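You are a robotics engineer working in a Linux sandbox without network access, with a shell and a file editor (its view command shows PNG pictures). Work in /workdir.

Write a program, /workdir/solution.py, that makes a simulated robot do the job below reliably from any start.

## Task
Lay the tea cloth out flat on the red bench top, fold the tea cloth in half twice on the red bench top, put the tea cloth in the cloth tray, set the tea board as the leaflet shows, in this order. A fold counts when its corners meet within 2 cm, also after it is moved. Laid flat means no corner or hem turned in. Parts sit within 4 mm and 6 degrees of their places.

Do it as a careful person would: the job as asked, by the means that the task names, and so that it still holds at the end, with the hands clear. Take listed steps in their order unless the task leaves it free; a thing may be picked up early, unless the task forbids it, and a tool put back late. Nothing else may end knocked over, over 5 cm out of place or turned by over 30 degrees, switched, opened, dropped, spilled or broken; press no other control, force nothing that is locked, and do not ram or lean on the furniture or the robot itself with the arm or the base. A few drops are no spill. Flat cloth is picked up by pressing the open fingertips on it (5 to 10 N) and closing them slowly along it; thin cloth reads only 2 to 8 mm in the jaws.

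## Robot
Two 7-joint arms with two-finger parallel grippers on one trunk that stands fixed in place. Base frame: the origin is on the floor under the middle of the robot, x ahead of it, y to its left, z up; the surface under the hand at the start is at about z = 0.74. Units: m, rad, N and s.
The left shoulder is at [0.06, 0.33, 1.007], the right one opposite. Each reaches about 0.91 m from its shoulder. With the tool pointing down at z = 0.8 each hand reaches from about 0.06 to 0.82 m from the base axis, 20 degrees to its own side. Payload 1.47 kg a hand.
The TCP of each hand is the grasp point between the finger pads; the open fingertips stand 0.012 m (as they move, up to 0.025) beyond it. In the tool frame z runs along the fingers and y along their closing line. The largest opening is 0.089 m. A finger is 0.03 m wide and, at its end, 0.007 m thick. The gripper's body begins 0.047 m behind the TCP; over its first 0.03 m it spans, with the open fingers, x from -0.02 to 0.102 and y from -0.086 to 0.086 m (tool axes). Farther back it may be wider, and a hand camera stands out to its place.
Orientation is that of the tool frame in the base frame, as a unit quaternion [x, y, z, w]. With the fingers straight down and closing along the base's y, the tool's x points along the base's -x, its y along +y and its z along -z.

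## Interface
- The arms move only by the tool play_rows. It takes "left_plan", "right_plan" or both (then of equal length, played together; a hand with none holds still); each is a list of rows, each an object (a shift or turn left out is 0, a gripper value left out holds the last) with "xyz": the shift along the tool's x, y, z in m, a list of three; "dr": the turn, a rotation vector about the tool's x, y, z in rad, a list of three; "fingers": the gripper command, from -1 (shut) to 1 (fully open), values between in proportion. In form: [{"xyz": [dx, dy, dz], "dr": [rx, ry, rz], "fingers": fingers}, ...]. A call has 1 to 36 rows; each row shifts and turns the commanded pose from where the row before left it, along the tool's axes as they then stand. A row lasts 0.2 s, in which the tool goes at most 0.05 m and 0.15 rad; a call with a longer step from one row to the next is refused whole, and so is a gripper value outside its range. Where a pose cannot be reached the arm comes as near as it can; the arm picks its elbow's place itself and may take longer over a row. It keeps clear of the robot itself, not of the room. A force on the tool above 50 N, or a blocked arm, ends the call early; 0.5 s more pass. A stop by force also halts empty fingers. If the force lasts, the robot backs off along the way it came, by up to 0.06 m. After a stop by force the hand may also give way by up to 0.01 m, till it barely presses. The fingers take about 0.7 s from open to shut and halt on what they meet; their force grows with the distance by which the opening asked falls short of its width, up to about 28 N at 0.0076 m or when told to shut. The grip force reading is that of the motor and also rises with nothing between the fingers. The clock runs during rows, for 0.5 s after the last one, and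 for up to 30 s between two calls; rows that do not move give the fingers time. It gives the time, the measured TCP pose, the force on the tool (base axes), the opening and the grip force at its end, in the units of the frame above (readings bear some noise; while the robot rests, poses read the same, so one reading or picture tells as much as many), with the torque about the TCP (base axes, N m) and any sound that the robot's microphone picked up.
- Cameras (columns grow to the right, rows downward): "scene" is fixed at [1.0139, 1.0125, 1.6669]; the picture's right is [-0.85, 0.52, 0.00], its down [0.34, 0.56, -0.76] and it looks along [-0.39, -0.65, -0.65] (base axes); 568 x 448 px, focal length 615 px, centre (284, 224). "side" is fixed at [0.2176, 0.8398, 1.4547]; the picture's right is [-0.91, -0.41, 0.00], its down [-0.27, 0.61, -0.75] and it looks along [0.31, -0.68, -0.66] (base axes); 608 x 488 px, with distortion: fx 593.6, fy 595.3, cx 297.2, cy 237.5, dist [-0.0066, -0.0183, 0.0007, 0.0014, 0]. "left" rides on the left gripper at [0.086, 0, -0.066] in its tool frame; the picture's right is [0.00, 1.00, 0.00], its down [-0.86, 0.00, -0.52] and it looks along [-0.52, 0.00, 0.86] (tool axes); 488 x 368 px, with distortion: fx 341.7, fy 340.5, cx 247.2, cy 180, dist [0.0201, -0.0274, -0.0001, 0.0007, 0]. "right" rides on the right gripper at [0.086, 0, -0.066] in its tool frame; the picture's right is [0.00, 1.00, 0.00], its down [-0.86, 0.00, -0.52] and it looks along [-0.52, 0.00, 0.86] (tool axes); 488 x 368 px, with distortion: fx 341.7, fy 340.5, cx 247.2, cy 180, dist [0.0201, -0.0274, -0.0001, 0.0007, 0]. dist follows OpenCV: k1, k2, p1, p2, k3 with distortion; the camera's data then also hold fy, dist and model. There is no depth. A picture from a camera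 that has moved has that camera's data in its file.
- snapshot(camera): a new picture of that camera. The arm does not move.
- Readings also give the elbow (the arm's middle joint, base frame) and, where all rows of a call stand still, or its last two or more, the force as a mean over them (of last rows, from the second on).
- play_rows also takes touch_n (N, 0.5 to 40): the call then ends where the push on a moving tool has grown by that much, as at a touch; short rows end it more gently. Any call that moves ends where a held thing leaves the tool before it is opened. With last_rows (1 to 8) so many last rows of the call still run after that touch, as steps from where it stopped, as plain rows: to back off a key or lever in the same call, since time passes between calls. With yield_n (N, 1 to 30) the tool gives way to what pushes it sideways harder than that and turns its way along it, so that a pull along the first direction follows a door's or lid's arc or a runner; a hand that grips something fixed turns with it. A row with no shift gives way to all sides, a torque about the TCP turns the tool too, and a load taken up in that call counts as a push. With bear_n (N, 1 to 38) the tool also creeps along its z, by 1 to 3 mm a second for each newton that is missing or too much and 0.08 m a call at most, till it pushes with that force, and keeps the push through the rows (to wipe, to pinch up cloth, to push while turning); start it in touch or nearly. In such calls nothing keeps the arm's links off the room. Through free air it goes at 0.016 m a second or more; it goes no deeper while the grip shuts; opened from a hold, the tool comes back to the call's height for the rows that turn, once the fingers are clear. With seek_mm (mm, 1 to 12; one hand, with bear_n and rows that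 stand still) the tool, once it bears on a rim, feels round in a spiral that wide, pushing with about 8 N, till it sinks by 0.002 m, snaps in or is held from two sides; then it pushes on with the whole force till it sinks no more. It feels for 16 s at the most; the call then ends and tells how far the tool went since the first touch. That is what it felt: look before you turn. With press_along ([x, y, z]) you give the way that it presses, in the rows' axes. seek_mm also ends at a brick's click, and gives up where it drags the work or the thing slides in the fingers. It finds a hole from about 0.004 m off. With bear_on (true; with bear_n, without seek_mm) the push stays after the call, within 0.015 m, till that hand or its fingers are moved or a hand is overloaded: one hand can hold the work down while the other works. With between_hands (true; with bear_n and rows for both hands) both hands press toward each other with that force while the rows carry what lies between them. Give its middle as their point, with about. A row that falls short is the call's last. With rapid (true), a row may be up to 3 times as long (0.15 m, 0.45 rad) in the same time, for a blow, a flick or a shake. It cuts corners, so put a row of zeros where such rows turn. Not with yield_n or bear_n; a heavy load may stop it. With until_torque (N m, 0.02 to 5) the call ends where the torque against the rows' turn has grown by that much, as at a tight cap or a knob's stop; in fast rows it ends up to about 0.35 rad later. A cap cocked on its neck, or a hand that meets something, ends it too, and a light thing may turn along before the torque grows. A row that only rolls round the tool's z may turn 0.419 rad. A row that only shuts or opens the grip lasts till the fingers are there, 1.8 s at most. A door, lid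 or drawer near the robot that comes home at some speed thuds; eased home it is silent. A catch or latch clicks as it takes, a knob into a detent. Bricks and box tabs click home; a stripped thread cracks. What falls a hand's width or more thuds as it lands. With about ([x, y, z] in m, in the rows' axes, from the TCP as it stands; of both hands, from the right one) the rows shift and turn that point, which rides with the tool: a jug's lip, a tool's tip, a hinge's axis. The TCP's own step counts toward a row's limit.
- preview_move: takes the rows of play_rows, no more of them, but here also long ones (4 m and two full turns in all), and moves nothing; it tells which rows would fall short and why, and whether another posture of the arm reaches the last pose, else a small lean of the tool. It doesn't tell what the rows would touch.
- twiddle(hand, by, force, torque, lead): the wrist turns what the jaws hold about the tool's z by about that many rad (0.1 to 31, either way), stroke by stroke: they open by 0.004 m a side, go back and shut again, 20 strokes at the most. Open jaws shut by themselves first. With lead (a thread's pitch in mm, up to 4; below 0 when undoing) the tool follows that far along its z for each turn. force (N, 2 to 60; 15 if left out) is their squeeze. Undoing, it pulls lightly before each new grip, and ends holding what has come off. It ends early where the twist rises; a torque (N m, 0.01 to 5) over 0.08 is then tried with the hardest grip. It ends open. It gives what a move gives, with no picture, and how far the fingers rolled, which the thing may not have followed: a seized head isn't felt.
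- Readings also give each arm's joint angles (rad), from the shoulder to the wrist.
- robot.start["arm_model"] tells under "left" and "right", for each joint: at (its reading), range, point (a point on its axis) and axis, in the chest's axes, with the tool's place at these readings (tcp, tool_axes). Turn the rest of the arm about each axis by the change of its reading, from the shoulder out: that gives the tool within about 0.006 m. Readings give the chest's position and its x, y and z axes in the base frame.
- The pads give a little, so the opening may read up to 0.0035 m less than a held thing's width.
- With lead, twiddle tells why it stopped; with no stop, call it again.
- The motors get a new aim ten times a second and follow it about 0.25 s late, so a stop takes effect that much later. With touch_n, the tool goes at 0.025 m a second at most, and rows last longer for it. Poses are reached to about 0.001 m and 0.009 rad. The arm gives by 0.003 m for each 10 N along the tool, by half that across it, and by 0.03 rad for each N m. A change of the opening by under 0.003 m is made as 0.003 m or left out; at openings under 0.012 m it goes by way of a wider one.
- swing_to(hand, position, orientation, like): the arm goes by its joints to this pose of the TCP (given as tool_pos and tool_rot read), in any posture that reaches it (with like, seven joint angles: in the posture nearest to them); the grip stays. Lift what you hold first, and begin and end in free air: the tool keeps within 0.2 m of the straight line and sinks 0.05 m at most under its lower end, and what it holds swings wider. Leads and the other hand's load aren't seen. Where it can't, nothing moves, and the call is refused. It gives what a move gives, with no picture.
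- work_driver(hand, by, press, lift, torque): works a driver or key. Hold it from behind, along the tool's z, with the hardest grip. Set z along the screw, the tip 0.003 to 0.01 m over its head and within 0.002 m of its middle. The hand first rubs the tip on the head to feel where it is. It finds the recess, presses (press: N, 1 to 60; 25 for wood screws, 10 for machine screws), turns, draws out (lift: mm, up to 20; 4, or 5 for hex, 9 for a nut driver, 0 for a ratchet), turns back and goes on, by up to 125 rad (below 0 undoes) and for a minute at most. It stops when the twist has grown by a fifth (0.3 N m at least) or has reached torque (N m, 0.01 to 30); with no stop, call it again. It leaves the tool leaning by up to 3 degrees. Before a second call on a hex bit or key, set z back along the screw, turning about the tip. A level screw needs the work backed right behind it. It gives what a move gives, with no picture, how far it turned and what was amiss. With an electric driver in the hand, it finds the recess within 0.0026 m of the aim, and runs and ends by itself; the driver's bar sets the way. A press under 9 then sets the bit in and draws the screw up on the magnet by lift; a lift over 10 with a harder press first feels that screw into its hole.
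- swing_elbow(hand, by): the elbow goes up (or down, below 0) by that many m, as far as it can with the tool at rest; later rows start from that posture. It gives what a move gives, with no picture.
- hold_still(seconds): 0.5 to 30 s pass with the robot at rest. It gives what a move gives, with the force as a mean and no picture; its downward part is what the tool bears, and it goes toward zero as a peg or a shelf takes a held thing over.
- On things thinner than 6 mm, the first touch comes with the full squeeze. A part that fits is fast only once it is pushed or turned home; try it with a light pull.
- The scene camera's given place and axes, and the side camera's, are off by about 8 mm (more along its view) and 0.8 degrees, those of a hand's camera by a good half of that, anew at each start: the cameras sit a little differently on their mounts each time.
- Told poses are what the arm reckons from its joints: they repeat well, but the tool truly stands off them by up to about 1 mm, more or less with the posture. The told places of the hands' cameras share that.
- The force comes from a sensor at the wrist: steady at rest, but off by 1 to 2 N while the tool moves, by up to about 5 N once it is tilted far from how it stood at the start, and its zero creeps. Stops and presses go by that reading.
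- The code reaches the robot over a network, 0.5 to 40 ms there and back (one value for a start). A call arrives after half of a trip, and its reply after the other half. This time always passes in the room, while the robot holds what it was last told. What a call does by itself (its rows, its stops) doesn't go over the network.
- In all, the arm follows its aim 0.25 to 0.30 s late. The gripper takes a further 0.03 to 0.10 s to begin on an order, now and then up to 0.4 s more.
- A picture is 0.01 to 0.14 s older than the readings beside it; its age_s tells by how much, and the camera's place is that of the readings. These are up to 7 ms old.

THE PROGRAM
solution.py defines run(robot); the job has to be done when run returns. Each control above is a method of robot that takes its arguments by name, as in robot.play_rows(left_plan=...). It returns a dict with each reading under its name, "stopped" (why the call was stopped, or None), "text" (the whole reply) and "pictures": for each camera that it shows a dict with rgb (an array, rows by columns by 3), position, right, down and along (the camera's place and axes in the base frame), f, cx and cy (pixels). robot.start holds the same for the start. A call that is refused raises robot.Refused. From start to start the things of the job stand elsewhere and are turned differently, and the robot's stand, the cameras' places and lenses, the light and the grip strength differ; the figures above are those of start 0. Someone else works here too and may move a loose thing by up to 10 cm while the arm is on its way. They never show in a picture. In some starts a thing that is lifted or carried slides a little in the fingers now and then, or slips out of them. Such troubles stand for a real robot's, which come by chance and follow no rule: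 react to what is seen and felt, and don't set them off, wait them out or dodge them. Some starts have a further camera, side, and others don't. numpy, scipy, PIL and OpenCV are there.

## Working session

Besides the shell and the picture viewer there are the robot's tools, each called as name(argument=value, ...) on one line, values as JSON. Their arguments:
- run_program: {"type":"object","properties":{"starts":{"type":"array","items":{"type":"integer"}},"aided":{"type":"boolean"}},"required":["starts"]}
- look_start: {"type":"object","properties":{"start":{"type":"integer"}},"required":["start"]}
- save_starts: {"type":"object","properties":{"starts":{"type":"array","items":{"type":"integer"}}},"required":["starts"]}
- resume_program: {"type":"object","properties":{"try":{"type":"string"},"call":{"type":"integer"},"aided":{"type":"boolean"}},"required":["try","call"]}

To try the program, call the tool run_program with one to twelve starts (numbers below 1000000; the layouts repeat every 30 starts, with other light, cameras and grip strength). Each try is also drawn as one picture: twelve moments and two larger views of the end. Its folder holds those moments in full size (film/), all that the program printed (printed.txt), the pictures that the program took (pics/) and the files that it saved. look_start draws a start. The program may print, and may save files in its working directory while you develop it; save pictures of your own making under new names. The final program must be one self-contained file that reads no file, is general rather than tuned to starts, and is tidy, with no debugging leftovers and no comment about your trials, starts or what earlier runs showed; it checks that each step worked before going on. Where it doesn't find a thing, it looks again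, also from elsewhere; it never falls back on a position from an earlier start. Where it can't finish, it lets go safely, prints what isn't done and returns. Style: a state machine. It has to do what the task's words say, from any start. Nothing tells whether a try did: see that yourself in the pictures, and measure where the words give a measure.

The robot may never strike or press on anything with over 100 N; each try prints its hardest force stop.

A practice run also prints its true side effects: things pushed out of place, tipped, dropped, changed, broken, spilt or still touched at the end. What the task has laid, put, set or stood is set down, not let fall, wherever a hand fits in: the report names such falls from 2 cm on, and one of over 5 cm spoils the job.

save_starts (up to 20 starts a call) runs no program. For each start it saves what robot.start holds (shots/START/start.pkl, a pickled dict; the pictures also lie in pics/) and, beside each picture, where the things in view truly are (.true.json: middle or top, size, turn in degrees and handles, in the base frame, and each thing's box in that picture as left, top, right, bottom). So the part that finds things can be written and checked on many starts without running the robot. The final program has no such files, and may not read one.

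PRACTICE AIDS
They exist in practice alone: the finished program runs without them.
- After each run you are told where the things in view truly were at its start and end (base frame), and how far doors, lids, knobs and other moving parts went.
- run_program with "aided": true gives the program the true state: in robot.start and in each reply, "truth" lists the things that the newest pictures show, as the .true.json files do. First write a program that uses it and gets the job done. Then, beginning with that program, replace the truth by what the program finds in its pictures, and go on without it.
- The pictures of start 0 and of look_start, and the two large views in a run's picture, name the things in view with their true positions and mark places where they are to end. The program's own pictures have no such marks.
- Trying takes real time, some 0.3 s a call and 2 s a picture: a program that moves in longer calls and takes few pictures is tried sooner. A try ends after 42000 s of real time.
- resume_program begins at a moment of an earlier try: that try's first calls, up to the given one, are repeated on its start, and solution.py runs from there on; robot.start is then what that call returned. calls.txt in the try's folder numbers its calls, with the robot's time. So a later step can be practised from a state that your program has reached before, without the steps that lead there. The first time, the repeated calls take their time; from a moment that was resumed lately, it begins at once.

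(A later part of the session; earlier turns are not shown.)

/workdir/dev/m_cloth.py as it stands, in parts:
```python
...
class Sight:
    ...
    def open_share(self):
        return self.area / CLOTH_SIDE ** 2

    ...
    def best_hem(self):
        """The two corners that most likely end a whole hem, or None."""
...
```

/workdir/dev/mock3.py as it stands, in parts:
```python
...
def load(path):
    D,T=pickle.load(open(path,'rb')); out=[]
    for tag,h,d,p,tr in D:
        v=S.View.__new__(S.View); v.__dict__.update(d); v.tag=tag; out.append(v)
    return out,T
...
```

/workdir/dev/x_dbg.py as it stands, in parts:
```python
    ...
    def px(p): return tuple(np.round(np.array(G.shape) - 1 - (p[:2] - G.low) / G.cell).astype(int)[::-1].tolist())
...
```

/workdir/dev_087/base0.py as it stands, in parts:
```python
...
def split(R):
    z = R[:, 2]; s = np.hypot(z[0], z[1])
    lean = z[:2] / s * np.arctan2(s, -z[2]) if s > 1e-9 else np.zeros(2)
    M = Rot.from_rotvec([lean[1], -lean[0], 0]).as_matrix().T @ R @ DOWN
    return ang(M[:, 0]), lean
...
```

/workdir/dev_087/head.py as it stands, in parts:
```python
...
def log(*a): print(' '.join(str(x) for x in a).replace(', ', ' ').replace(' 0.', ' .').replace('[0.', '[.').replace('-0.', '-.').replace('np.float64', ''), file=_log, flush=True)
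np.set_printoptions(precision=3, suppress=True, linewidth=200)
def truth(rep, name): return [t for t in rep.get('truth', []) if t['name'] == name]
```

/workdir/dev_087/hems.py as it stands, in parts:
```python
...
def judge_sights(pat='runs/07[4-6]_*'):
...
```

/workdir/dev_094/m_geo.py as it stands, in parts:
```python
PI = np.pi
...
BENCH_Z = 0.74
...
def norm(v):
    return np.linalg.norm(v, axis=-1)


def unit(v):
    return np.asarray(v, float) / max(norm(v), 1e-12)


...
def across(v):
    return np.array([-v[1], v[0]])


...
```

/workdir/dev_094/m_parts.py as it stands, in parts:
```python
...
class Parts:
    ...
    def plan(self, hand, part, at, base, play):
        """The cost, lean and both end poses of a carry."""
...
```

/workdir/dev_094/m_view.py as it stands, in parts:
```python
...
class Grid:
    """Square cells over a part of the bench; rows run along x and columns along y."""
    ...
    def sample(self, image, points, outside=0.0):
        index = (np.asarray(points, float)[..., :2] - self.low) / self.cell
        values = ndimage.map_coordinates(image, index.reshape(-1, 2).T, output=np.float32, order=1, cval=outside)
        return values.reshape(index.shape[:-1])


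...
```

```bash
cd /workdir; cat dev/seq.sh dev/pics.sh dev/e34.py
```

```text
#!/bin/bash
# seq.sh PREFIX : compact state sequence of each run
cd /workdir; python3 - $1 <<'Q'
import sys,glob,re
for d in sorted(glob.glob('runs/%s_*'%sys.argv[1])):
    out=[];wall=0;last=None
    for l in open(d+'/log.txt'):
        if l.startswith('>'):
            w=l.split(); wall=w[-1]; s=w[1]
            k={'judge':'','clear':'c','hang':'h','take_up':'UP','open_kite':'K','lay_anew':'A','smooth':'S','draw_hem':'D','slide_heap':'sl','tow':'t','set_board':'b','wake':''}.get(s,s)
            if k: out.append(k+('@'+w[3] if s in('fold','stow','turn_over') else ''))
            last=s
        elif l.startswith('TROUBLE'): out.append('!'+('' if 'let_go' in l else '('+' '.join(l.split()[2:5])+')'))
        elif last=='judge' and ' sides ' in l:
            m=re.search(r'(o\d+) .*area +([\d.]+).*true \(?([\w.]+)',l); out.append('[%s %s]'%(m[1],m[3]))
        elif 'max2d' in l and l.startswith('   '): out.append('<'+l.split()[1]+'>')
        elif l.startswith('zone'): out.append(l.strip()[4:].split('parts')[0])
    print(d[-3:],'wall',wall,' '.join(out).replace('c c','cc').replace('c c','cc').replace('h h','hh').replace('h h','hh'))
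Q
#!/bin/bash
# pics.sh cols scale RUN:first-last ... : montage of o*.png
cd /workdir; python3 - "$@" <<'Q'
import sys,glob,os,numpy as np; sys.path.insert(0,'/workdir/dev'); from mont import mont
cols=int(sys.argv[1]); F=[];L=[]
for a in sys.argv[3:]:
    r,n=a.split(':'); p,s=r.split('.'); d=glob.glob('runs/%s_start%s*'%(p,s))[0]; N=[]
    for x in n.split(','):
        x=[int(y) for y in x.split('-')]; N+=range(x[0],x[-1]+1)
    for k in N:
        f=d+'/o%02d.png'%k
        if os.path.exists(f): F.append(f); L.append('%s o%d'%(s,k))
mont(F,'view/a.png',cols,float(sys.argv[2]),L)
Q
STOP_AT, RESUME, CAP, CORNER_SHOTS, RESUMED_STOP = (), {}, 1150, False, ('survey', 'take_up', 'judge')
V = variant()
def tow_sides(b): return [max(range(4), key=lambda k: heading(b.tray.yaw + k * PI / 2)[1])] if V in (0,) else range(4)
def stow_profile(to_go, h, l):
    top = (0.05, 0.07, 0.06)[V % 3]
    return np.interp(to_go, [0, 0.03, 0.08, 0.2, 0.28], [0.016, (0.026, 0.04, 0.055)[V % 3], top, top, 0.02]), l
def stow_moves(self, poses, to_go):
    a = self.arms; i = 1
    for mark in (0.2, 0.14, 0.09, 0.05, 0):
        j = np.argmax(to_go <= mark + 1e-6)
        if j < i: continue
        a.move({'left': poses[i:j + 1]}, step=0.02); i = j + 1
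        right_shot(a, a.tip('left')[:2] - [0.02, 0.02], 'to go %.2f lean %.2f' % (to_go[j], norm(poses[j][4:])), 1.9, 0.42)
    a.park(['right'])
```

```bash
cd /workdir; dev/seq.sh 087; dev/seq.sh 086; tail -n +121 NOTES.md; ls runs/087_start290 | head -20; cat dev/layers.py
```

```text
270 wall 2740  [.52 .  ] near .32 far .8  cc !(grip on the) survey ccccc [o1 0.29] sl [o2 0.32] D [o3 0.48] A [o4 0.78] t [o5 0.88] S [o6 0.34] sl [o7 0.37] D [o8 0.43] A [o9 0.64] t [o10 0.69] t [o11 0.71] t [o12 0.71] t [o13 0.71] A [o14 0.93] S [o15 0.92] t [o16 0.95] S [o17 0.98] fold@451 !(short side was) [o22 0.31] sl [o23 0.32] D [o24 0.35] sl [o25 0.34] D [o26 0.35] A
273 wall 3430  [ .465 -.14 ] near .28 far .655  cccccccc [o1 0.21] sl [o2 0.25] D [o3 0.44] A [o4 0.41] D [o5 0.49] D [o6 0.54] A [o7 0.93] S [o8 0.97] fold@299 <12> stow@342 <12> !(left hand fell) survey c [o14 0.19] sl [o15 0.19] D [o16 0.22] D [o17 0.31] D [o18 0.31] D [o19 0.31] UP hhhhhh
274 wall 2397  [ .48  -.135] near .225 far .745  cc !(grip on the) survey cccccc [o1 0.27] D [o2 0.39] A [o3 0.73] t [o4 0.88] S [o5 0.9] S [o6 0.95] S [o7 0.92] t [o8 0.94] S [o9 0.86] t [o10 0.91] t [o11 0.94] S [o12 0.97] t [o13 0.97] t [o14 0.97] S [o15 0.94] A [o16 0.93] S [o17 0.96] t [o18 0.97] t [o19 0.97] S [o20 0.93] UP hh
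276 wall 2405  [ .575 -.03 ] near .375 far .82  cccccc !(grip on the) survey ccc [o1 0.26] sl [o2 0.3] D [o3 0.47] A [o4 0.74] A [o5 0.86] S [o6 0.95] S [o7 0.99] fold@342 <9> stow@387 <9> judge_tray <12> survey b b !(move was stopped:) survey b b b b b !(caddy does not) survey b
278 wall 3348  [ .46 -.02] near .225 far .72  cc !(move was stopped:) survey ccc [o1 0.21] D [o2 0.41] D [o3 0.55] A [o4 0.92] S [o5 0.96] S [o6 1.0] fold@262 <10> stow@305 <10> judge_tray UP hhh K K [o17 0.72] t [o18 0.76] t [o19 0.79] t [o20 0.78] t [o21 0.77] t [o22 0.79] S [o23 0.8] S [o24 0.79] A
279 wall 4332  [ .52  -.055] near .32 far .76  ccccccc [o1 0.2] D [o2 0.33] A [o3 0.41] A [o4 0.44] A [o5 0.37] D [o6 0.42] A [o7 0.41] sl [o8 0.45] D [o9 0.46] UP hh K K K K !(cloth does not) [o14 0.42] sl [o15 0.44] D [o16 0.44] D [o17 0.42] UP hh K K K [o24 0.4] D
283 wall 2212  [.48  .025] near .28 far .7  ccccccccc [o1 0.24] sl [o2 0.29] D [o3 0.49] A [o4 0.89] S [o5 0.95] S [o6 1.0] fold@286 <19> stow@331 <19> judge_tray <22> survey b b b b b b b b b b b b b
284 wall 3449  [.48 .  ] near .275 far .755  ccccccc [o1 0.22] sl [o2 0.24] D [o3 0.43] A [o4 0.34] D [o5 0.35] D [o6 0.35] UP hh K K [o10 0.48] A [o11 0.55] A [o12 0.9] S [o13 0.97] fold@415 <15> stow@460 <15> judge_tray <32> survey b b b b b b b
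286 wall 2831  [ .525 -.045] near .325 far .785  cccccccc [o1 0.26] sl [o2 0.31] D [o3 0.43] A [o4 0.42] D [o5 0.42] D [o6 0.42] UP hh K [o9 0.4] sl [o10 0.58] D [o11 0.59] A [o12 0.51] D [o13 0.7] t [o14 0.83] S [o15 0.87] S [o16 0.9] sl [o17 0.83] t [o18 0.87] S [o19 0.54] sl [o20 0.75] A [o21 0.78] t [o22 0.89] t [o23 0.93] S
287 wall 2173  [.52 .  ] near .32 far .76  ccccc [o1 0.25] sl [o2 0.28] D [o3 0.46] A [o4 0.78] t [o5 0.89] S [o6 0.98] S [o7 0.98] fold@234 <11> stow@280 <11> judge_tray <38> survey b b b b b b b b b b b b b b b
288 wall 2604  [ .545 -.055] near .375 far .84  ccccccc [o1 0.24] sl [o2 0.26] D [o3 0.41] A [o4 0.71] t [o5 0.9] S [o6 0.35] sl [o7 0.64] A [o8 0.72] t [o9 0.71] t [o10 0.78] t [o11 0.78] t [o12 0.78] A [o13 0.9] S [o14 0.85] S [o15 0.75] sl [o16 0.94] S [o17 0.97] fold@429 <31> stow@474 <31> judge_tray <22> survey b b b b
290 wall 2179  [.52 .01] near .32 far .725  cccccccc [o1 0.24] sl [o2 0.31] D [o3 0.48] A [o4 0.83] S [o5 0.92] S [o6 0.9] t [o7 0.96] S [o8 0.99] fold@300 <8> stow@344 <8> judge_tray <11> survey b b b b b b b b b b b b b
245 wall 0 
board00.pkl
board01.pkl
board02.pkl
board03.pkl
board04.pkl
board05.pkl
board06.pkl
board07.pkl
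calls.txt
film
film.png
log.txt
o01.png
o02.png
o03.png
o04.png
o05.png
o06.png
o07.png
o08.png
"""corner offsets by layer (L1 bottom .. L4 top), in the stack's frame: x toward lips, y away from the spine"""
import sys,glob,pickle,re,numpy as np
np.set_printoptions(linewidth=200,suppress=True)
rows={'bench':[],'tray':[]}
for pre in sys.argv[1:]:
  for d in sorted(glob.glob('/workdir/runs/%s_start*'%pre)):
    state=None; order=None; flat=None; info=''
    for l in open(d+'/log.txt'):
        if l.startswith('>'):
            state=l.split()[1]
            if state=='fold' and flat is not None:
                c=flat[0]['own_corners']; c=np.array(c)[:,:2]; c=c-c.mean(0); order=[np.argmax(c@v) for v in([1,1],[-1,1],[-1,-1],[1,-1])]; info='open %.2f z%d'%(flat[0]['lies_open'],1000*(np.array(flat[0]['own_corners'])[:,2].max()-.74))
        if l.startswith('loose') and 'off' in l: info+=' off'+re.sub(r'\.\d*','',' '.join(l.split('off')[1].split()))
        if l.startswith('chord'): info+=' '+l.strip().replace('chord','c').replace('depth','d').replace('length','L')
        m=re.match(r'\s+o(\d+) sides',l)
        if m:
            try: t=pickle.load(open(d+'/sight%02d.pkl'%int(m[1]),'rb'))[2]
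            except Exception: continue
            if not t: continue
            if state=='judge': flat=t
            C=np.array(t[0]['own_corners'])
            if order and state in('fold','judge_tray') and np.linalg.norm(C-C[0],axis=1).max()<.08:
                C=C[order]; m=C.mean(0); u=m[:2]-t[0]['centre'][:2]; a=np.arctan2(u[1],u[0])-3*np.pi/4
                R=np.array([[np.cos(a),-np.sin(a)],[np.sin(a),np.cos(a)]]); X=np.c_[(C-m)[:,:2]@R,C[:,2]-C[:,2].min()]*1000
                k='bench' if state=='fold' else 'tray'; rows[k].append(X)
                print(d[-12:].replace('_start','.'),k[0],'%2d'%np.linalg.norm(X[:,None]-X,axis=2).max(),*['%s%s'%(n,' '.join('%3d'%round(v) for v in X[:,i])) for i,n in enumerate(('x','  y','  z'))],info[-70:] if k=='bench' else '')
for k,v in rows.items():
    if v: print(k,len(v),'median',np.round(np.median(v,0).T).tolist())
```

```bash
cd /workdir; python3 dev/layers.py 07 08 2>/dev/null | head -5; ls runs | sed 's/_.*//' | uniq | tr '\n' ' '; python3 dev/layers.py 075 076 077 078 079 080 081 082 083 084 085 086 087 088 089 | cut -c1-170
```

```text
003 004 005 006 007 008 009 010 011 012 013 014 015 016 017 018 019 020 021 022 023 024 025 026 027 028 029 030 031 032 033 034 035 036 037 038 039 040 041 042 043 044 045 046 047 048 049 050 051 052 053 054 055 056 057 058 059 060 061 062 063 064 065 066 067 068 069 070 071 072 073 074 075 076 077 078 079 080 081 082 083 084 085 086 087 088 089 090 091 092 093 094 095 096 097 098 099 075.180 b 22 x  6   4  -3  -7   y  7   4   0 -11   z  0   1   3   5 0.98 z3 c .06274453557224409 d .01870358929630168 L .29065179899275567
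075.181 b 23 x  9   6  -8  -7   y  6   4  -2  -8   z  0   1   7  11 n 0.99 z8 c .06495769621381595 d .0201801332535112 L .2887427968656998
075.182 b 14 x  2   3  -2  -2   y  2   4   1  -7   z  0   1   7   8 1.00 z1 c .06553617387617502 d .015374456428335567 L .2864356781313198
075.185 b 25 x  4   2  -2  -4   y  8   6   1 -15   z  0   3   3   4 .99 z10 c .06900753820822886 d .008513308267094639 L .2788431436829029
075.195 b 14 x  6   4  -3  -7   y  0   1   4  -5   z  0   2   0   5 00 z10 c .062266698152453566 d .020417665732955288 L .2930464460792891
076.217 b 12 x  0  -1   1  -1   y -5  -4   7   3   z  0   2   0   2 n 0.99 z6 c .06696574196553026 d .0322106937621485 L .2940037097736877
076.217 t 13 x  2  -1  -2   1   y -6  -6   4   7   z  1   3   0   1 
076.220 b 22 x  5   4  -4  -4   y  5   4  -2  -7   z  0   3  14  16 en 0.99 z3 c .058583224324331 d .02217297819856502 L .2868375577303946
076.220 t 20 x  1   2   1  -4   y  4   4   1  -8   z  0   3  17  16 
076.223 b 20 x  3  -1   0  -2   y  6   4   4 -13   z  0   5   6   3 98 z11 c .06909447683256548 d .013513658225174294 L .27671114694008875
076.223 b 14 x -1  -2   2   1   y  4   2   2  -8   z  0   1   5   9 0.98 z8 c .07293908112717802 d .015905754231756816 L .2774266527508239
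076.224 b 11 x  4  -1  -3  -1   y -1   2   3  -5   z  0   0   8   8  0.99 z2 c .06558550096248905 d .03509401832164083 L .2992513694278729
076.224 t 12 x  6   0  -4  -2   y  0   3   2  -5   z  0   0   8   8 
083.241 b 22 x  2   2   0  -3   y  5   1   2  -9   z  0   4  15  17 open 0.96 z12 c .064 d .013 L .277
083.241 t 17 x -4   1   1   2   y -2   5   2  -5   z  0   4  14  16 
083.250 b  6 x  2   0  -2  -1   y -2  -1   1   2   z  0   1   3   5 open 0.99 z2 c .070 d .014 L .277
083.250 t 23 x -1   2  -2   1   y-14  -3   9   8   z  0   0   0   2 
083.251 b 39 x -2  -6  19 -11   y 12  10 -20  -3   z  0   5   3   3 open 0.97 z9 c .068 d .033 L .293
083.251 t 42 x 20  -9  -4  -6   y-20  12   4   4   z  0   0   2  16 
083.255 b 18 x  2   1   0  -3   y -4  -3   8  -2   z  0   2  13  18 open 1.00 z6 c .064 d .020 L .284
083.255 t 23 x -3  -1   4  -1   y -6  -2  12  -3   z  0   2  14  18 
083.261 b 14 x  3  -1   0  -2   y -2  -5   9  -2   z  0   3   7  10 open 0.98 z5 c .069 d .030 L .293
083.261 t 18 x -1   0  -2   3   y-10  -3   7   6   z  0   3   7   6 
087.273 b 12 x  1   3  -1  -4   y  3   0   5  -7   z  0   2   3   7 open 0.97 z19 c .061 d .019 L .283
087.276 b  9 x  0  -2   1   0   y -1  -2   6  -3   z  0   3   3   6 open 0.99 z6 c .075 d .027 L .288
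087.276 t 11 x -4   1  -2   5   y -4   6   1  -3   z  0   2   3   5 
087.278 b 10 x -2  -1   2   0   y -1  -2   6  -4   z  0   2   6   9 open 1.00 z5 c .070 d .024 L .286
087.283 b 19 x -1  -3   4   0   y -6  -7  10   3   z  0   2   0   9 open 1.00 z4 c .068 d .020 L .282
087.283 t 23 x -3   1   0   2   y-13  -4   8   9   z  0   0   0   8 
087.284 b 15 x  2  -1   1  -2   y  0   0   8  -7   z  0   7  10  12 open 0.97 z13 c .068 d .025 L .283
087.284 t 34 x -1   1   1  -2   y  2   7  12 -21   z  0   7  10  22 
087.287 b 11 x  2  -1   1  -2   y -3  -3   7  -1   z  0   2   1   6 open 0.98 z5 c .072 d .021 L .282
087.287 t 40 x-14   5   5   4   y-23   6  10   7   z 15   0   1   3 
087.288 b 31 x 17   2  -9 -10   y-12   8   5  -1   z  0   1   3   9 open 0.97 z5 c .060 d .026 L .291
087.288 t 22 x -2   9  -1  -6   y-11   9   4  -2   z  0   1   1   6 
087.290 b  8 x  0   0   1  -1   y -1   0   5  -3   z  0   2   3   6 open 0.99 z6 c .069 d .024 L .288
087.290 t 12 x -4  -1  -3   7   y -2   6  -4   1   z  0   0   3   5 
088.255 b 22 x  2   0   1  -2   y -6  -5  11  -1   z  0   2  14  18 open 1.00 z6 c .066 d .013 L .274
088.255 t 29 x -3  -1   4   0   y-11  -5  15   1   z  0   3  13  18 
bench 24 median [[2.0, -0.0, -0.0, -2.0], [-1.0, 0.0, 5.0, -4.0], [0.0, 2.0, 4.0, 8.0]]
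tray 15 median [[-2.0, 1.0, -1.0, 1.0], [-6.0, 4.0, 4.0, 1.0], [0.0, 2.0, 3.0, 8.0]]
```

```bash
cd /workdir; cat > dev/spine.py <<'Q'
import sys,glob,pickle,re,numpy as np,ast
np.set_printoptions(linewidth=200,suppress=True)
R=[]
for pre in sys.argv[1:]:
  for d in sorted(glob.glob('/workdir/runs/%s_start*'%pre)):
    state=None; order=None; flat=None; held=None
    for l in open(d+'/log.txt'):
        if l.startswith('>'):
            state=l.split()[1]
            if state=='fold' and flat is not None:
                c=np.array(flat[0]['own_corners'])[:,:2]; c=c-c.mean(0); order=[np.argmax(c@v) for v in([1,1],[-1,1],[-1,-1],[1,-1])]; held=None
        if l.startswith('held') and 'max2d' in l:
            held=np.array([int(x) for x in re.findall(r'-?\d+',l.split('[[')[1].split(']]')[0])]).reshape(4,3)
        if l.startswith('chord'): w=l.split(); ch,dp,L=float(w[1]),float(w[3]),float(w[5])
        m=re.match(r'\s+o(\d+) sides \[([\d ]+)\]',l)
        if m:
            try: t=pickle.load(open(d+'/sight%02d.pkl'%int(m[1]),'rb'))[2]
            except Exception: continue
            if not t: continue
            if state=='judge': flat=t
            C=np.array(t[0]['own_corners'])
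            if order and state=='fold' and np.linalg.norm(C-C[0],axis=1).max()<.08:
                C=C[order]*1000; f=lambda C:(C[2:,1].mean()-C[:2,1].mean(), C[2:,0].mean()-C[:2,0].mean())
                print(d[-12:],'sides',m[2],'dy %.0f dx %.0f'%f(C),'held',held is not None and 'dy %.0f dx %.0f'%f(held[order]),held is not None and held[order][:,2],'c %.3f d %.3f L %.3f'%(ch,dp,L))
Q
python3 dev/spine.py 075 076 083 087 088
```

```text
075_start180 sides 157 147 144 148 dy -11 dx -10 held False False c 0.063 d 0.019 L 0.291
075_start181 sides 160 147 146 148 dy -12 dx -14 held False False c 0.065 d 0.020 L 0.289
075_start182 sides 149 144 145 149 dy -7 dx -4 held False False c 0.066 d 0.015 L 0.286
075_start185 sides 150 148 145 145 dy -14 dx -4 held False False c 0.069 d 0.009 L 0.279
075_start195 sides 156 146 146 151 dy -2 dx -10 held False False c 0.062 d 0.020 L 0.293
076_start217 sides 144 147 148 150 dy 10 dx 0 held False False c 0.067 d 0.032 L 0.294
076_start220 sides 155 147 144 147 dy -10 dx -8 held False False c 0.059 d 0.022 L 0.287
076_start223 sides 145 149 147 145 dy -10 dx -1 held False False c 0.069 d 0.014 L 0.277
076_start223 sides 144 148 148 145 dy -5 dx 4 held False False c 0.073 d 0.016 L 0.277
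076_start224 sides 149 154 146 146 dy -2 dx -4 held False False c 0.066 d 0.035 L 0.299
083_start241 sides 154 153 144 148 dy -6 dx -3 held False False c 0.064 d 0.013 L 0.277
083_start250 sides 146 142 149 160 dy 2 dx -2 held False False c 0.070 d 0.014 L 0.277
083_start251 sides 150 147 144 145 dy -22 dx 9 held False False c 0.068 d 0.033 L 0.293
083_start255 sides 152 149 147 151 dy 6 dx -4 held False False c 0.064 d 0.020 L 0.284
083_start261 sides 148 149 146 149 dy 7 dx -2 held False False c 0.069 d 0.030 L 0.293
087_start273 sides 149 151 144 150 dy -2 dx -4 held dy -5 dx -2 [ 1  6 18 15] c 0.061 d 0.019 L 0.283
087_start276 sides 145 150 147 146 dy 3 dx 2 held dy 2 dx 4 [ 1  8 13 15] c 0.075 d 0.027 L 0.288
087_start278 sides 148 153 149 150 dy 2 dx 2 held dy 0 dx 2 [ 1  3 11 15] c 0.070 d 0.024 L 0.286
087_start283 sides 145 156 147 152 dy 14 dx 4 held dy 14 dx 8 [ 1  3  8 11] c 0.068 d 0.020 L 0.282
087_start284 sides 145 153 148 148 dy 0 dx -0 held dy -2 dx 0 [ 1 10 18 15] c 0.068 d 0.025 L 0.283
087_start287 sides 147 151 147 148 dy 6 dx -2 held dy 6 dx 2 [ 5  6 13 12] c 0.072 d 0.021 L 0.282
087_start288 sides 156 151 147 150 dy 2 dx -20 held dy 0 dx -18 [ 1  2 16 18] c 0.060 d 0.026 L 0.291
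087_start290 sides 146 147 149 150 dy 2 dx 0 held dy 2 dx 2 [1 3 4 5] c 0.069 d 0.024 L 0.288
088_start255 sides 149 154 148 151 dy 10 dx -2 held dy 1 dx 0 [ 1  3 30 33] c 0.066 d 0.013 L 0.274
```

```bash
cd /workdir; dev/pics.sh 6 0.62 087.279:1-9 087.284:2-6,10,11 087.286:2-6,9,10,11
```

```text
(no output)
```

View /workdir/view/a.png

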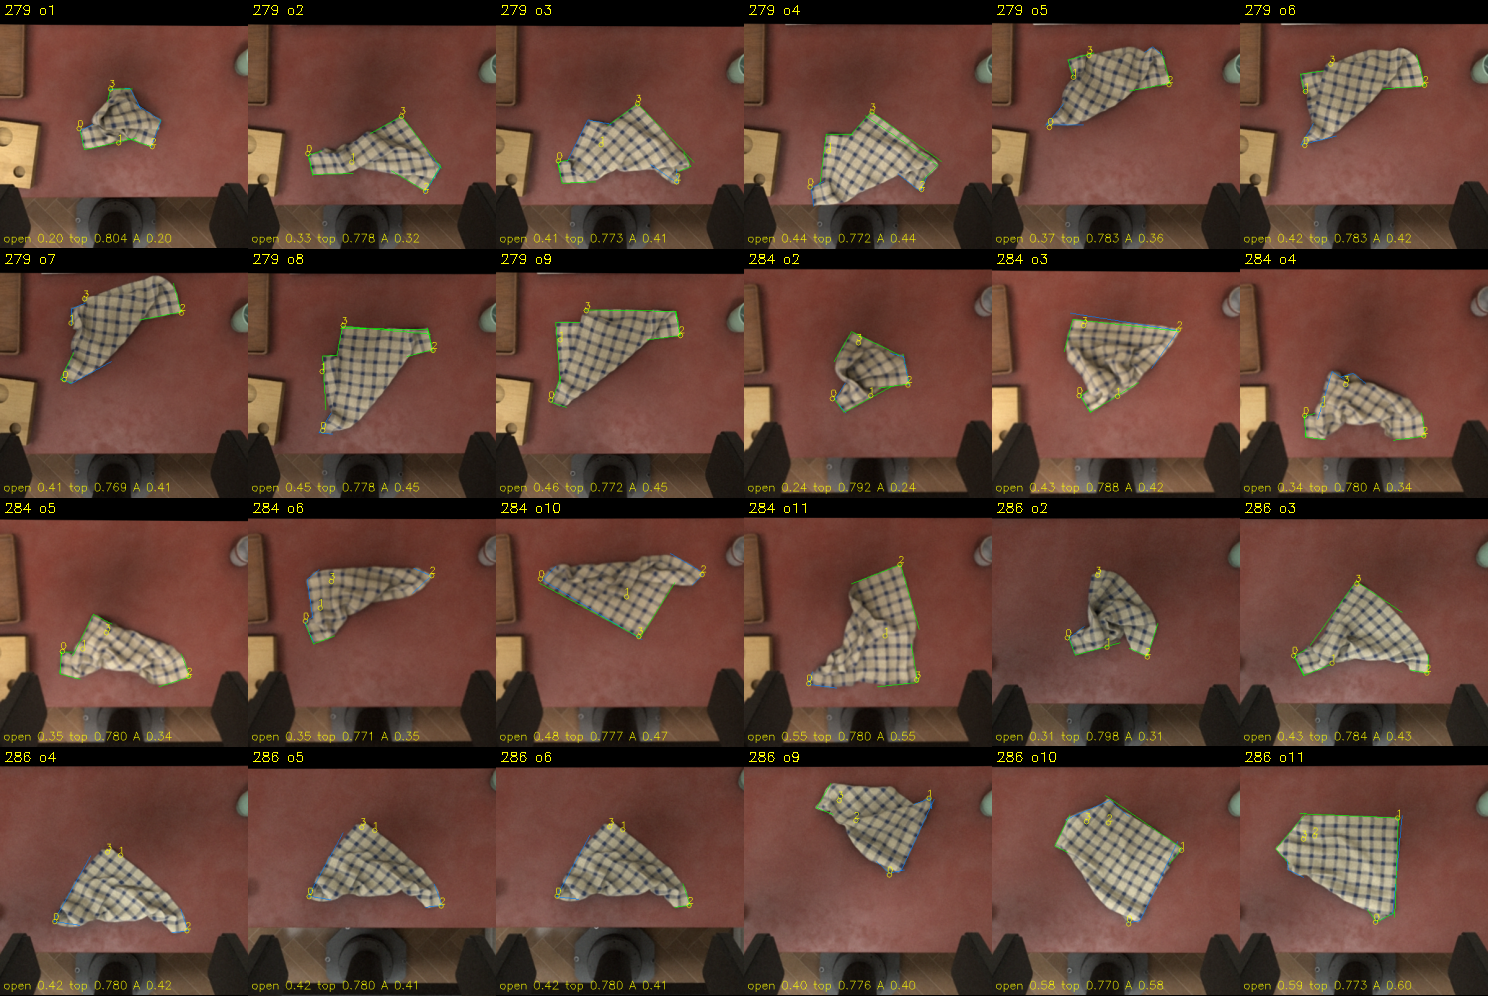

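```bash
cd /workdir; cat dev/pairs.py; cat dev/lib.py; cat dev/hems.py
```

```text
import sys; sys.path.insert(0,'/workdir/dev')
from hems import *
D=[]; ims=[]
for pat in ('runs/07[4-9]_*','runs/08[0-7]_*'):
  for d,k,B in judge_sights(pat):
    try: v,G,s,t=load(d,k,B)
    except Exception as e: continue
    if t is None or s.open_share()>.8: continue
    D.append((d[5:],k,s.edge,s.grain,[(c.at,[tuple(h) for h in c.hems],c.skew,c.index) for c in s.corners],s.open_share(),np.array(t['own_corners']),s.centre))
    if '087' in d and len(ims)<32 and k<=3:
        g=Grid(s.centre-.17,s.centre+.17,.0015); im=v.plan(g,BENCH_Z+.002)[0][::-1,::-1,::-1].copy()
        px=lambda p:tuple(np.round(np.array(g.shape)-1-(p[:2]-g.low)/g.cell).astype(int)[::-1].tolist())
        for p,a in zip(s.edge,s.grain): cv2.circle(im,px(p),1,(float(255*np.clip(-2*a,0,1)),float(255*np.clip(2*a,0,1)),0),-1)
        for i,q in enumerate(t['own_corners']): cv2.putText(im,str(i),px(np.array(q)),0,.5,(0,255,255),1)
        cv2.putText(im,'%s o%d'%(d[-3:],k),(2,12),0,.45,(255,255,255),1); ims.append(im[:226,:226])
pickle.dump(D,open('/tmp/pairs.pkl','wb')); print(len(D))
while len(ims)%8: ims.append(ims[0]*0)
cv2.imwrite('/workdir/view/a.png',np.vstack([np.hstack(ims[i:i+8]) for i in range(0,len(ims),8)]))
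import sys,json,glob,pickle,cv2,numpy as np
sys.path.insert(0,'/workdir/dev'); from mont import mont
def src(*edits):
    s=''.join(open('/workdir/dev/'+f).read() for f in 'head.py m_geo.py m_arm.py m_view.py m_bench.py m_parts.py m_cloth.py m_job.py'.split())
    for a,b in edits:
        assert a in s,a; s=s.replace(a,b)
    return s+'\ndef dbg(*a): pass\n'
def pic(f):
    d=json.load(open(f[:-4]+'.json')); d['rgb']=cv2.imread(f)[...,::-1].copy(); return d
import sys,re; sys.path.insert(0,'/workdir/dev'); from lib import *
exec(src())
def judge_sights(pat='runs/07[4-6]_*'):
    for d in sorted(glob.glob(pat)):
        last=None; st=sorted(glob.glob(d+'/state*.pkl'),key=lambda f:float(f.split('state')[-1][:-4]))
        if not os.path.exists(d+'/log.txt') or len(st)<2: continue
        B=pickle.load(open(st[-1],'rb'))[4]
        for l in open(d+'/log.txt'):
            if l.startswith('>'): last=l.split()[1]
            m=re.match(r'\s+o(\d+) sides',l)
            if m and last=='judge' and os.path.exists(d+'/sight%02d.pkl'%int(m[1])): yield d,int(m[1]),B
def load(d,k,B):
    D,low,t=pickle.load(open(d+'/sight%02d.pkl'%k,'rb'))
    v=View.__new__(View); v.__dict__.update(D); G=Grid(low,low+.6,.0015)
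    b=Bench(None); b.__dict__.update({k:(Box(*x[1:]) if isinstance(x,tuple) and x[0]=='Box' else x) for k,x in B.items()})
    b.loose=[Part([k for k in KINDS if k.name==x[1]][0],*x[2:]) for x in B['loose']]
    return v,G,Sight(v,G,b.open_cells(G),.002),(t[0] if t else None)
```

```bash
cd /workdir; cat > dev/hemveto.py <<'Q'
import sys; sys.path.insert(0,'/workdir/dev')
from hems import *
R=[]
for pat in ('runs/07[4-9]_*','runs/08[0-7]_*'):
  for d,k,B in judge_sights(pat):
    try: v,G,s,t=load(d,k,B)
    except Exception as e: continue
    if t is None or s.open_share()>.8: continue
    h=s.best_hem()
    if not h: continue
    C=np.array(t['own_corners'])[:,:2]; p,q=h
    ids=[np.argmin(norm(C-c.at)) for c in h]; err=max(norm(C-c.at).min() for c in h)
    paths=[np.roll(np.arange(len(s.edge)),-a.index)[:(b.index-a.index)%len(s.edge)+1] for a,b in ((p,q),(q,p))]
    path=min(paths,key=len); off=abs((s.edge[path]-p.at)@across(unit(q.at-p.at)))
    lab='diag' if (ids[0]-ids[1])%2==0 else 'hem' if err<.025 else 'near' if err<.06 else 'false'
    R.append((lab,d[-12:].replace('_start','.'),k,s.open_share(),np.mean(s.grain[path]),np.percentile(s.grain[path],20),off.max()*1000,norm(p.at-q.at),err))
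for lab in('hem','near','false','diag'):
    X=[r for r in R if r[0]==lab]; print(lab,len(X))
    print('  grain',' '.join('%.2f'%x for x in sorted(r[4] for r in X)).replace('0.','.'))
    print('  sag  ',' '.join('%d'%x for x in sorted(r[6] for r in X)))
Q
python3 dev/hemveto.py
```

```text
hem 85
  grain -.18 -.13 -.12 -.12 -.11 -.11 -.10 -.10 -.09 -.08 -.07 -.06 -.06 -.05 -.05 -.05 -.04 -.04 -.04 -.04 -.03 -.02 -.01 -.00 .00 .01 .01 .01 .01 .01 .01 .01 .03 .03 .03 .04 .05 .05 .05 .05 .06 .07 .08 .08 .09 .09 .09 .11 .12 .12 .13 .13 .13 .13 .16 .16 .16 .16 .16 .16 .16 .16 .17 .17 .18 .18 .18 .18 .18 .18 .19 .19 .20 .20 .20 .21 .21 .22 .22 .22 .22 .22 .22 .23 .24
  sag   1 2 2 2 3 3 3 3 3 4 4 4 4 4 5 5 5 5 5 5 6 6 6 6 6 7 7 7 7 7 8 8 8 8 8 8 8 9 9 10 10 10 10 11 11 11 11 12 12 12 13 13 13 14 14 15 15 15 16 16 17 17 18 20 20 20 20 22 22 23 24 25 25 26 26 26 29 29 30 30 30 30 30 32 32
near 29
  grain -.08 -.07 -.06 -.05 -.05 -.02 -.02 -.01 .02 .03 .03 .04 .05 .05 .06 .06 .07 .09 .11 .12 .12 .13 .13 .15 .16 .16 .17 .18 .20
  sag   2 2 2 2 3 3 3 3 3 5 7 9 11 11 14 14 18 19 20 21 22 60 65 67 69 73 82 85 85
false 18
  grain -.20 -.06 -.03 -.02 -.02 -.01 -.01 -.01 -.01 -.00 .02 .03 .07 .07 .08 .10 .15 .15
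  sag   3 7 9 9 9 9 11 12 12 18 21 21 21 22 22 27 54 78
diag 38
  grain -.10 -.08 -.08 -.07 -.05 -.05 -.04 -.04 -.03 -.02 -.02 -.01 -.00 -.00 .01 .01 .01 .01 .01 .01 .02 .03 .03 .03 .04 .05 .05 .06 .06 .07 .07 .08 .08 .12 .12 .12 .12 .14
  sag   5 14 16 18 19 21 22 24 24 25 25 25 26 27 27 30 30 31 32 32 32 33 35 37 41 41 42 44 44 45 45 46 47 49 50 52 54 103
```

```bash
cd /workdir; cat > dev/gab.py <<'Q'
import sys; sys.path.insert(0,'/workdir/dev')
from hems import *
def grain2(edge,dark,grid,ins,sig):
    way=np.roll(edge,-5,0)-np.roll(edge,5,0); way/=norm(way)[:,None]
    prof=grid.sample(dark,edge[:,None]+np.array(ins)[:,None]*(way[:,None,::-1]*[-1,1]))
    prof=prof-ndimage.gaussian_filter1d(prof,7,axis=0,mode='wrap')
    n=np.arange(-3*sig,3*sig+1); w=np.exp(-n**2/2/sig**2); w/=w.sum()
    f=lambda x,k:ndimage.convolve1d(x,k,axis=0,mode='wrap')
    m=prof.mean(1); a=np.hypot(f(m,w*np.cos(2*PI*n/14.7)),f(m,w*np.sin(2*PI*n/14.7)))
    return 2*a*a/(f((prof**2).mean(1),w)+1e-9)
if __name__=='__main__':
  D=[]
  for pat in ('runs/07[4-9]_*','runs/08[0-7]_*'):
    for d,k,B in judge_sights(pat):
      try: v,G,s,t=load(d,k,B)
      except Exception as e: continue
      if t is None or s.open_share()>.8: continue
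      im=v.plan(G,BENCH_Z+.004)[0]
      D.append((d[5:],k,s.edge,im,G.low,[(c.at,[tuple(h) for h in c.hems],c.skew,c.index) for c in s.corners],s.open_share(),np.array(t['own_corners']),s.centre,s.best_hem() and [c.index for c in s.best_hem()]))
  pickle.dump(D,open('/tmp/gab.pkl','wb')); print(len(D))
Q
python3 dev/gab.py; cat > dev/gab2.py <<'Q'
import sys; sys.path.insert(0,'/workdir/dev')
from gab import *
D=pickle.load(open('/tmp/gab.pkl','rb'))
for ins,sig in (((.004,.008,.012,.016,.02),12),((.004,.008,.012,.016,.02,.024,.028),12),((.004,.008,.012,.016,.02),18)):
  R=[]; ims=[]
  for name,k,edge,im,low,cs,share,C,centre,h in D:
    G=Grid(low,low+.6,.0015); g=grain2(edge,np.log(im[...,0]+10.),G,ins,sig)
    if '087' in name and len(ims)<32 and k<=3:
        I=im[::-1,::-1,::-1].copy(); px=lambda p:tuple(np.round(np.array(G.shape)-1-(p[:2]-G.low)/G.cell).astype(int)[::-1].tolist())
        for p,a in zip(edge,g): cv2.circle(I,px(p),1,(float(255*np.clip(1-3*a,0,1)),float(255*np.clip(3*a-.3,0,1)),0),-1)
        for i,q in enumerate(C): cv2.putText(I,str(i),px(q),0,.5,(0,255,255),1)
        c=np.clip(px(centre),113,286); I=I[c[1]-113:c[1]+113,c[0]-113:c[0]+113].copy(); cv2.putText(I,'%s o%d'%(name[-3:],k),(2,12),0,.45,(255,255,255),1); ims.append(I)
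    if not h: continue
    at=edge[h]; ids=[np.argmin(norm(C[:,:2]-a)) for a in at]; err=max(norm(C[:,:2]-a).min() for a in at)
    path=min([np.roll(np.arange(len(edge)),-a)[:(b-a)%len(edge)+1] for a,b in (h,h[::-1])],key=len)
    R.append(('diag' if (ids[0]-ids[1])%2==0 else 'hem' if err<.025 else 'near' if err<.06 else 'false',g[path].mean()))
  for lab in('hem','near','false','diag'): print(lab,np.round(np.percentile([r[1] for r in R if r[0]==lab],[0,10,25,50,75,90,100]),2))
  if sig==12 and len(ins)==5:
    while len(ims)%8: ims.append(ims[0]*0)
    cv2.imwrite('/workdir/view/a.png',np.vstack([np.hstack(ims[i:i+8]) for i in range(0,len(ims),8)]))
Q
python3 dev/gab2.py
```

```text
292
hem [0.15 0.36 0.43 0.51 0.54 0.56 0.62]
near [0.16 0.21 0.29 0.43 0.51 0.57 0.61]
false [0.13 0.25 0.28 0.37 0.39 0.42 0.58]
diag [0.07 0.1  0.16 0.21 0.27 0.32 0.54]
hem [0.12 0.3  0.39 0.46 0.49 0.52 0.55]
near [0.14 0.17 0.24 0.4  0.47 0.5  0.53]
false [0.1  0.2  0.23 0.29 0.31 0.37 0.57]
diag [0.04 0.06 0.11 0.16 0.21 0.26 0.53]
hem [0.1  0.26 0.39 0.46 0.51 0.53 0.58]
near [0.1  0.14 0.23 0.39 0.47 0.53 0.58]
false [0.08 0.19 0.25 0.32 0.34 0.37 0.57]
diag [0.03 0.05 0.1  0.17 0.2  0.26 0.52]
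```

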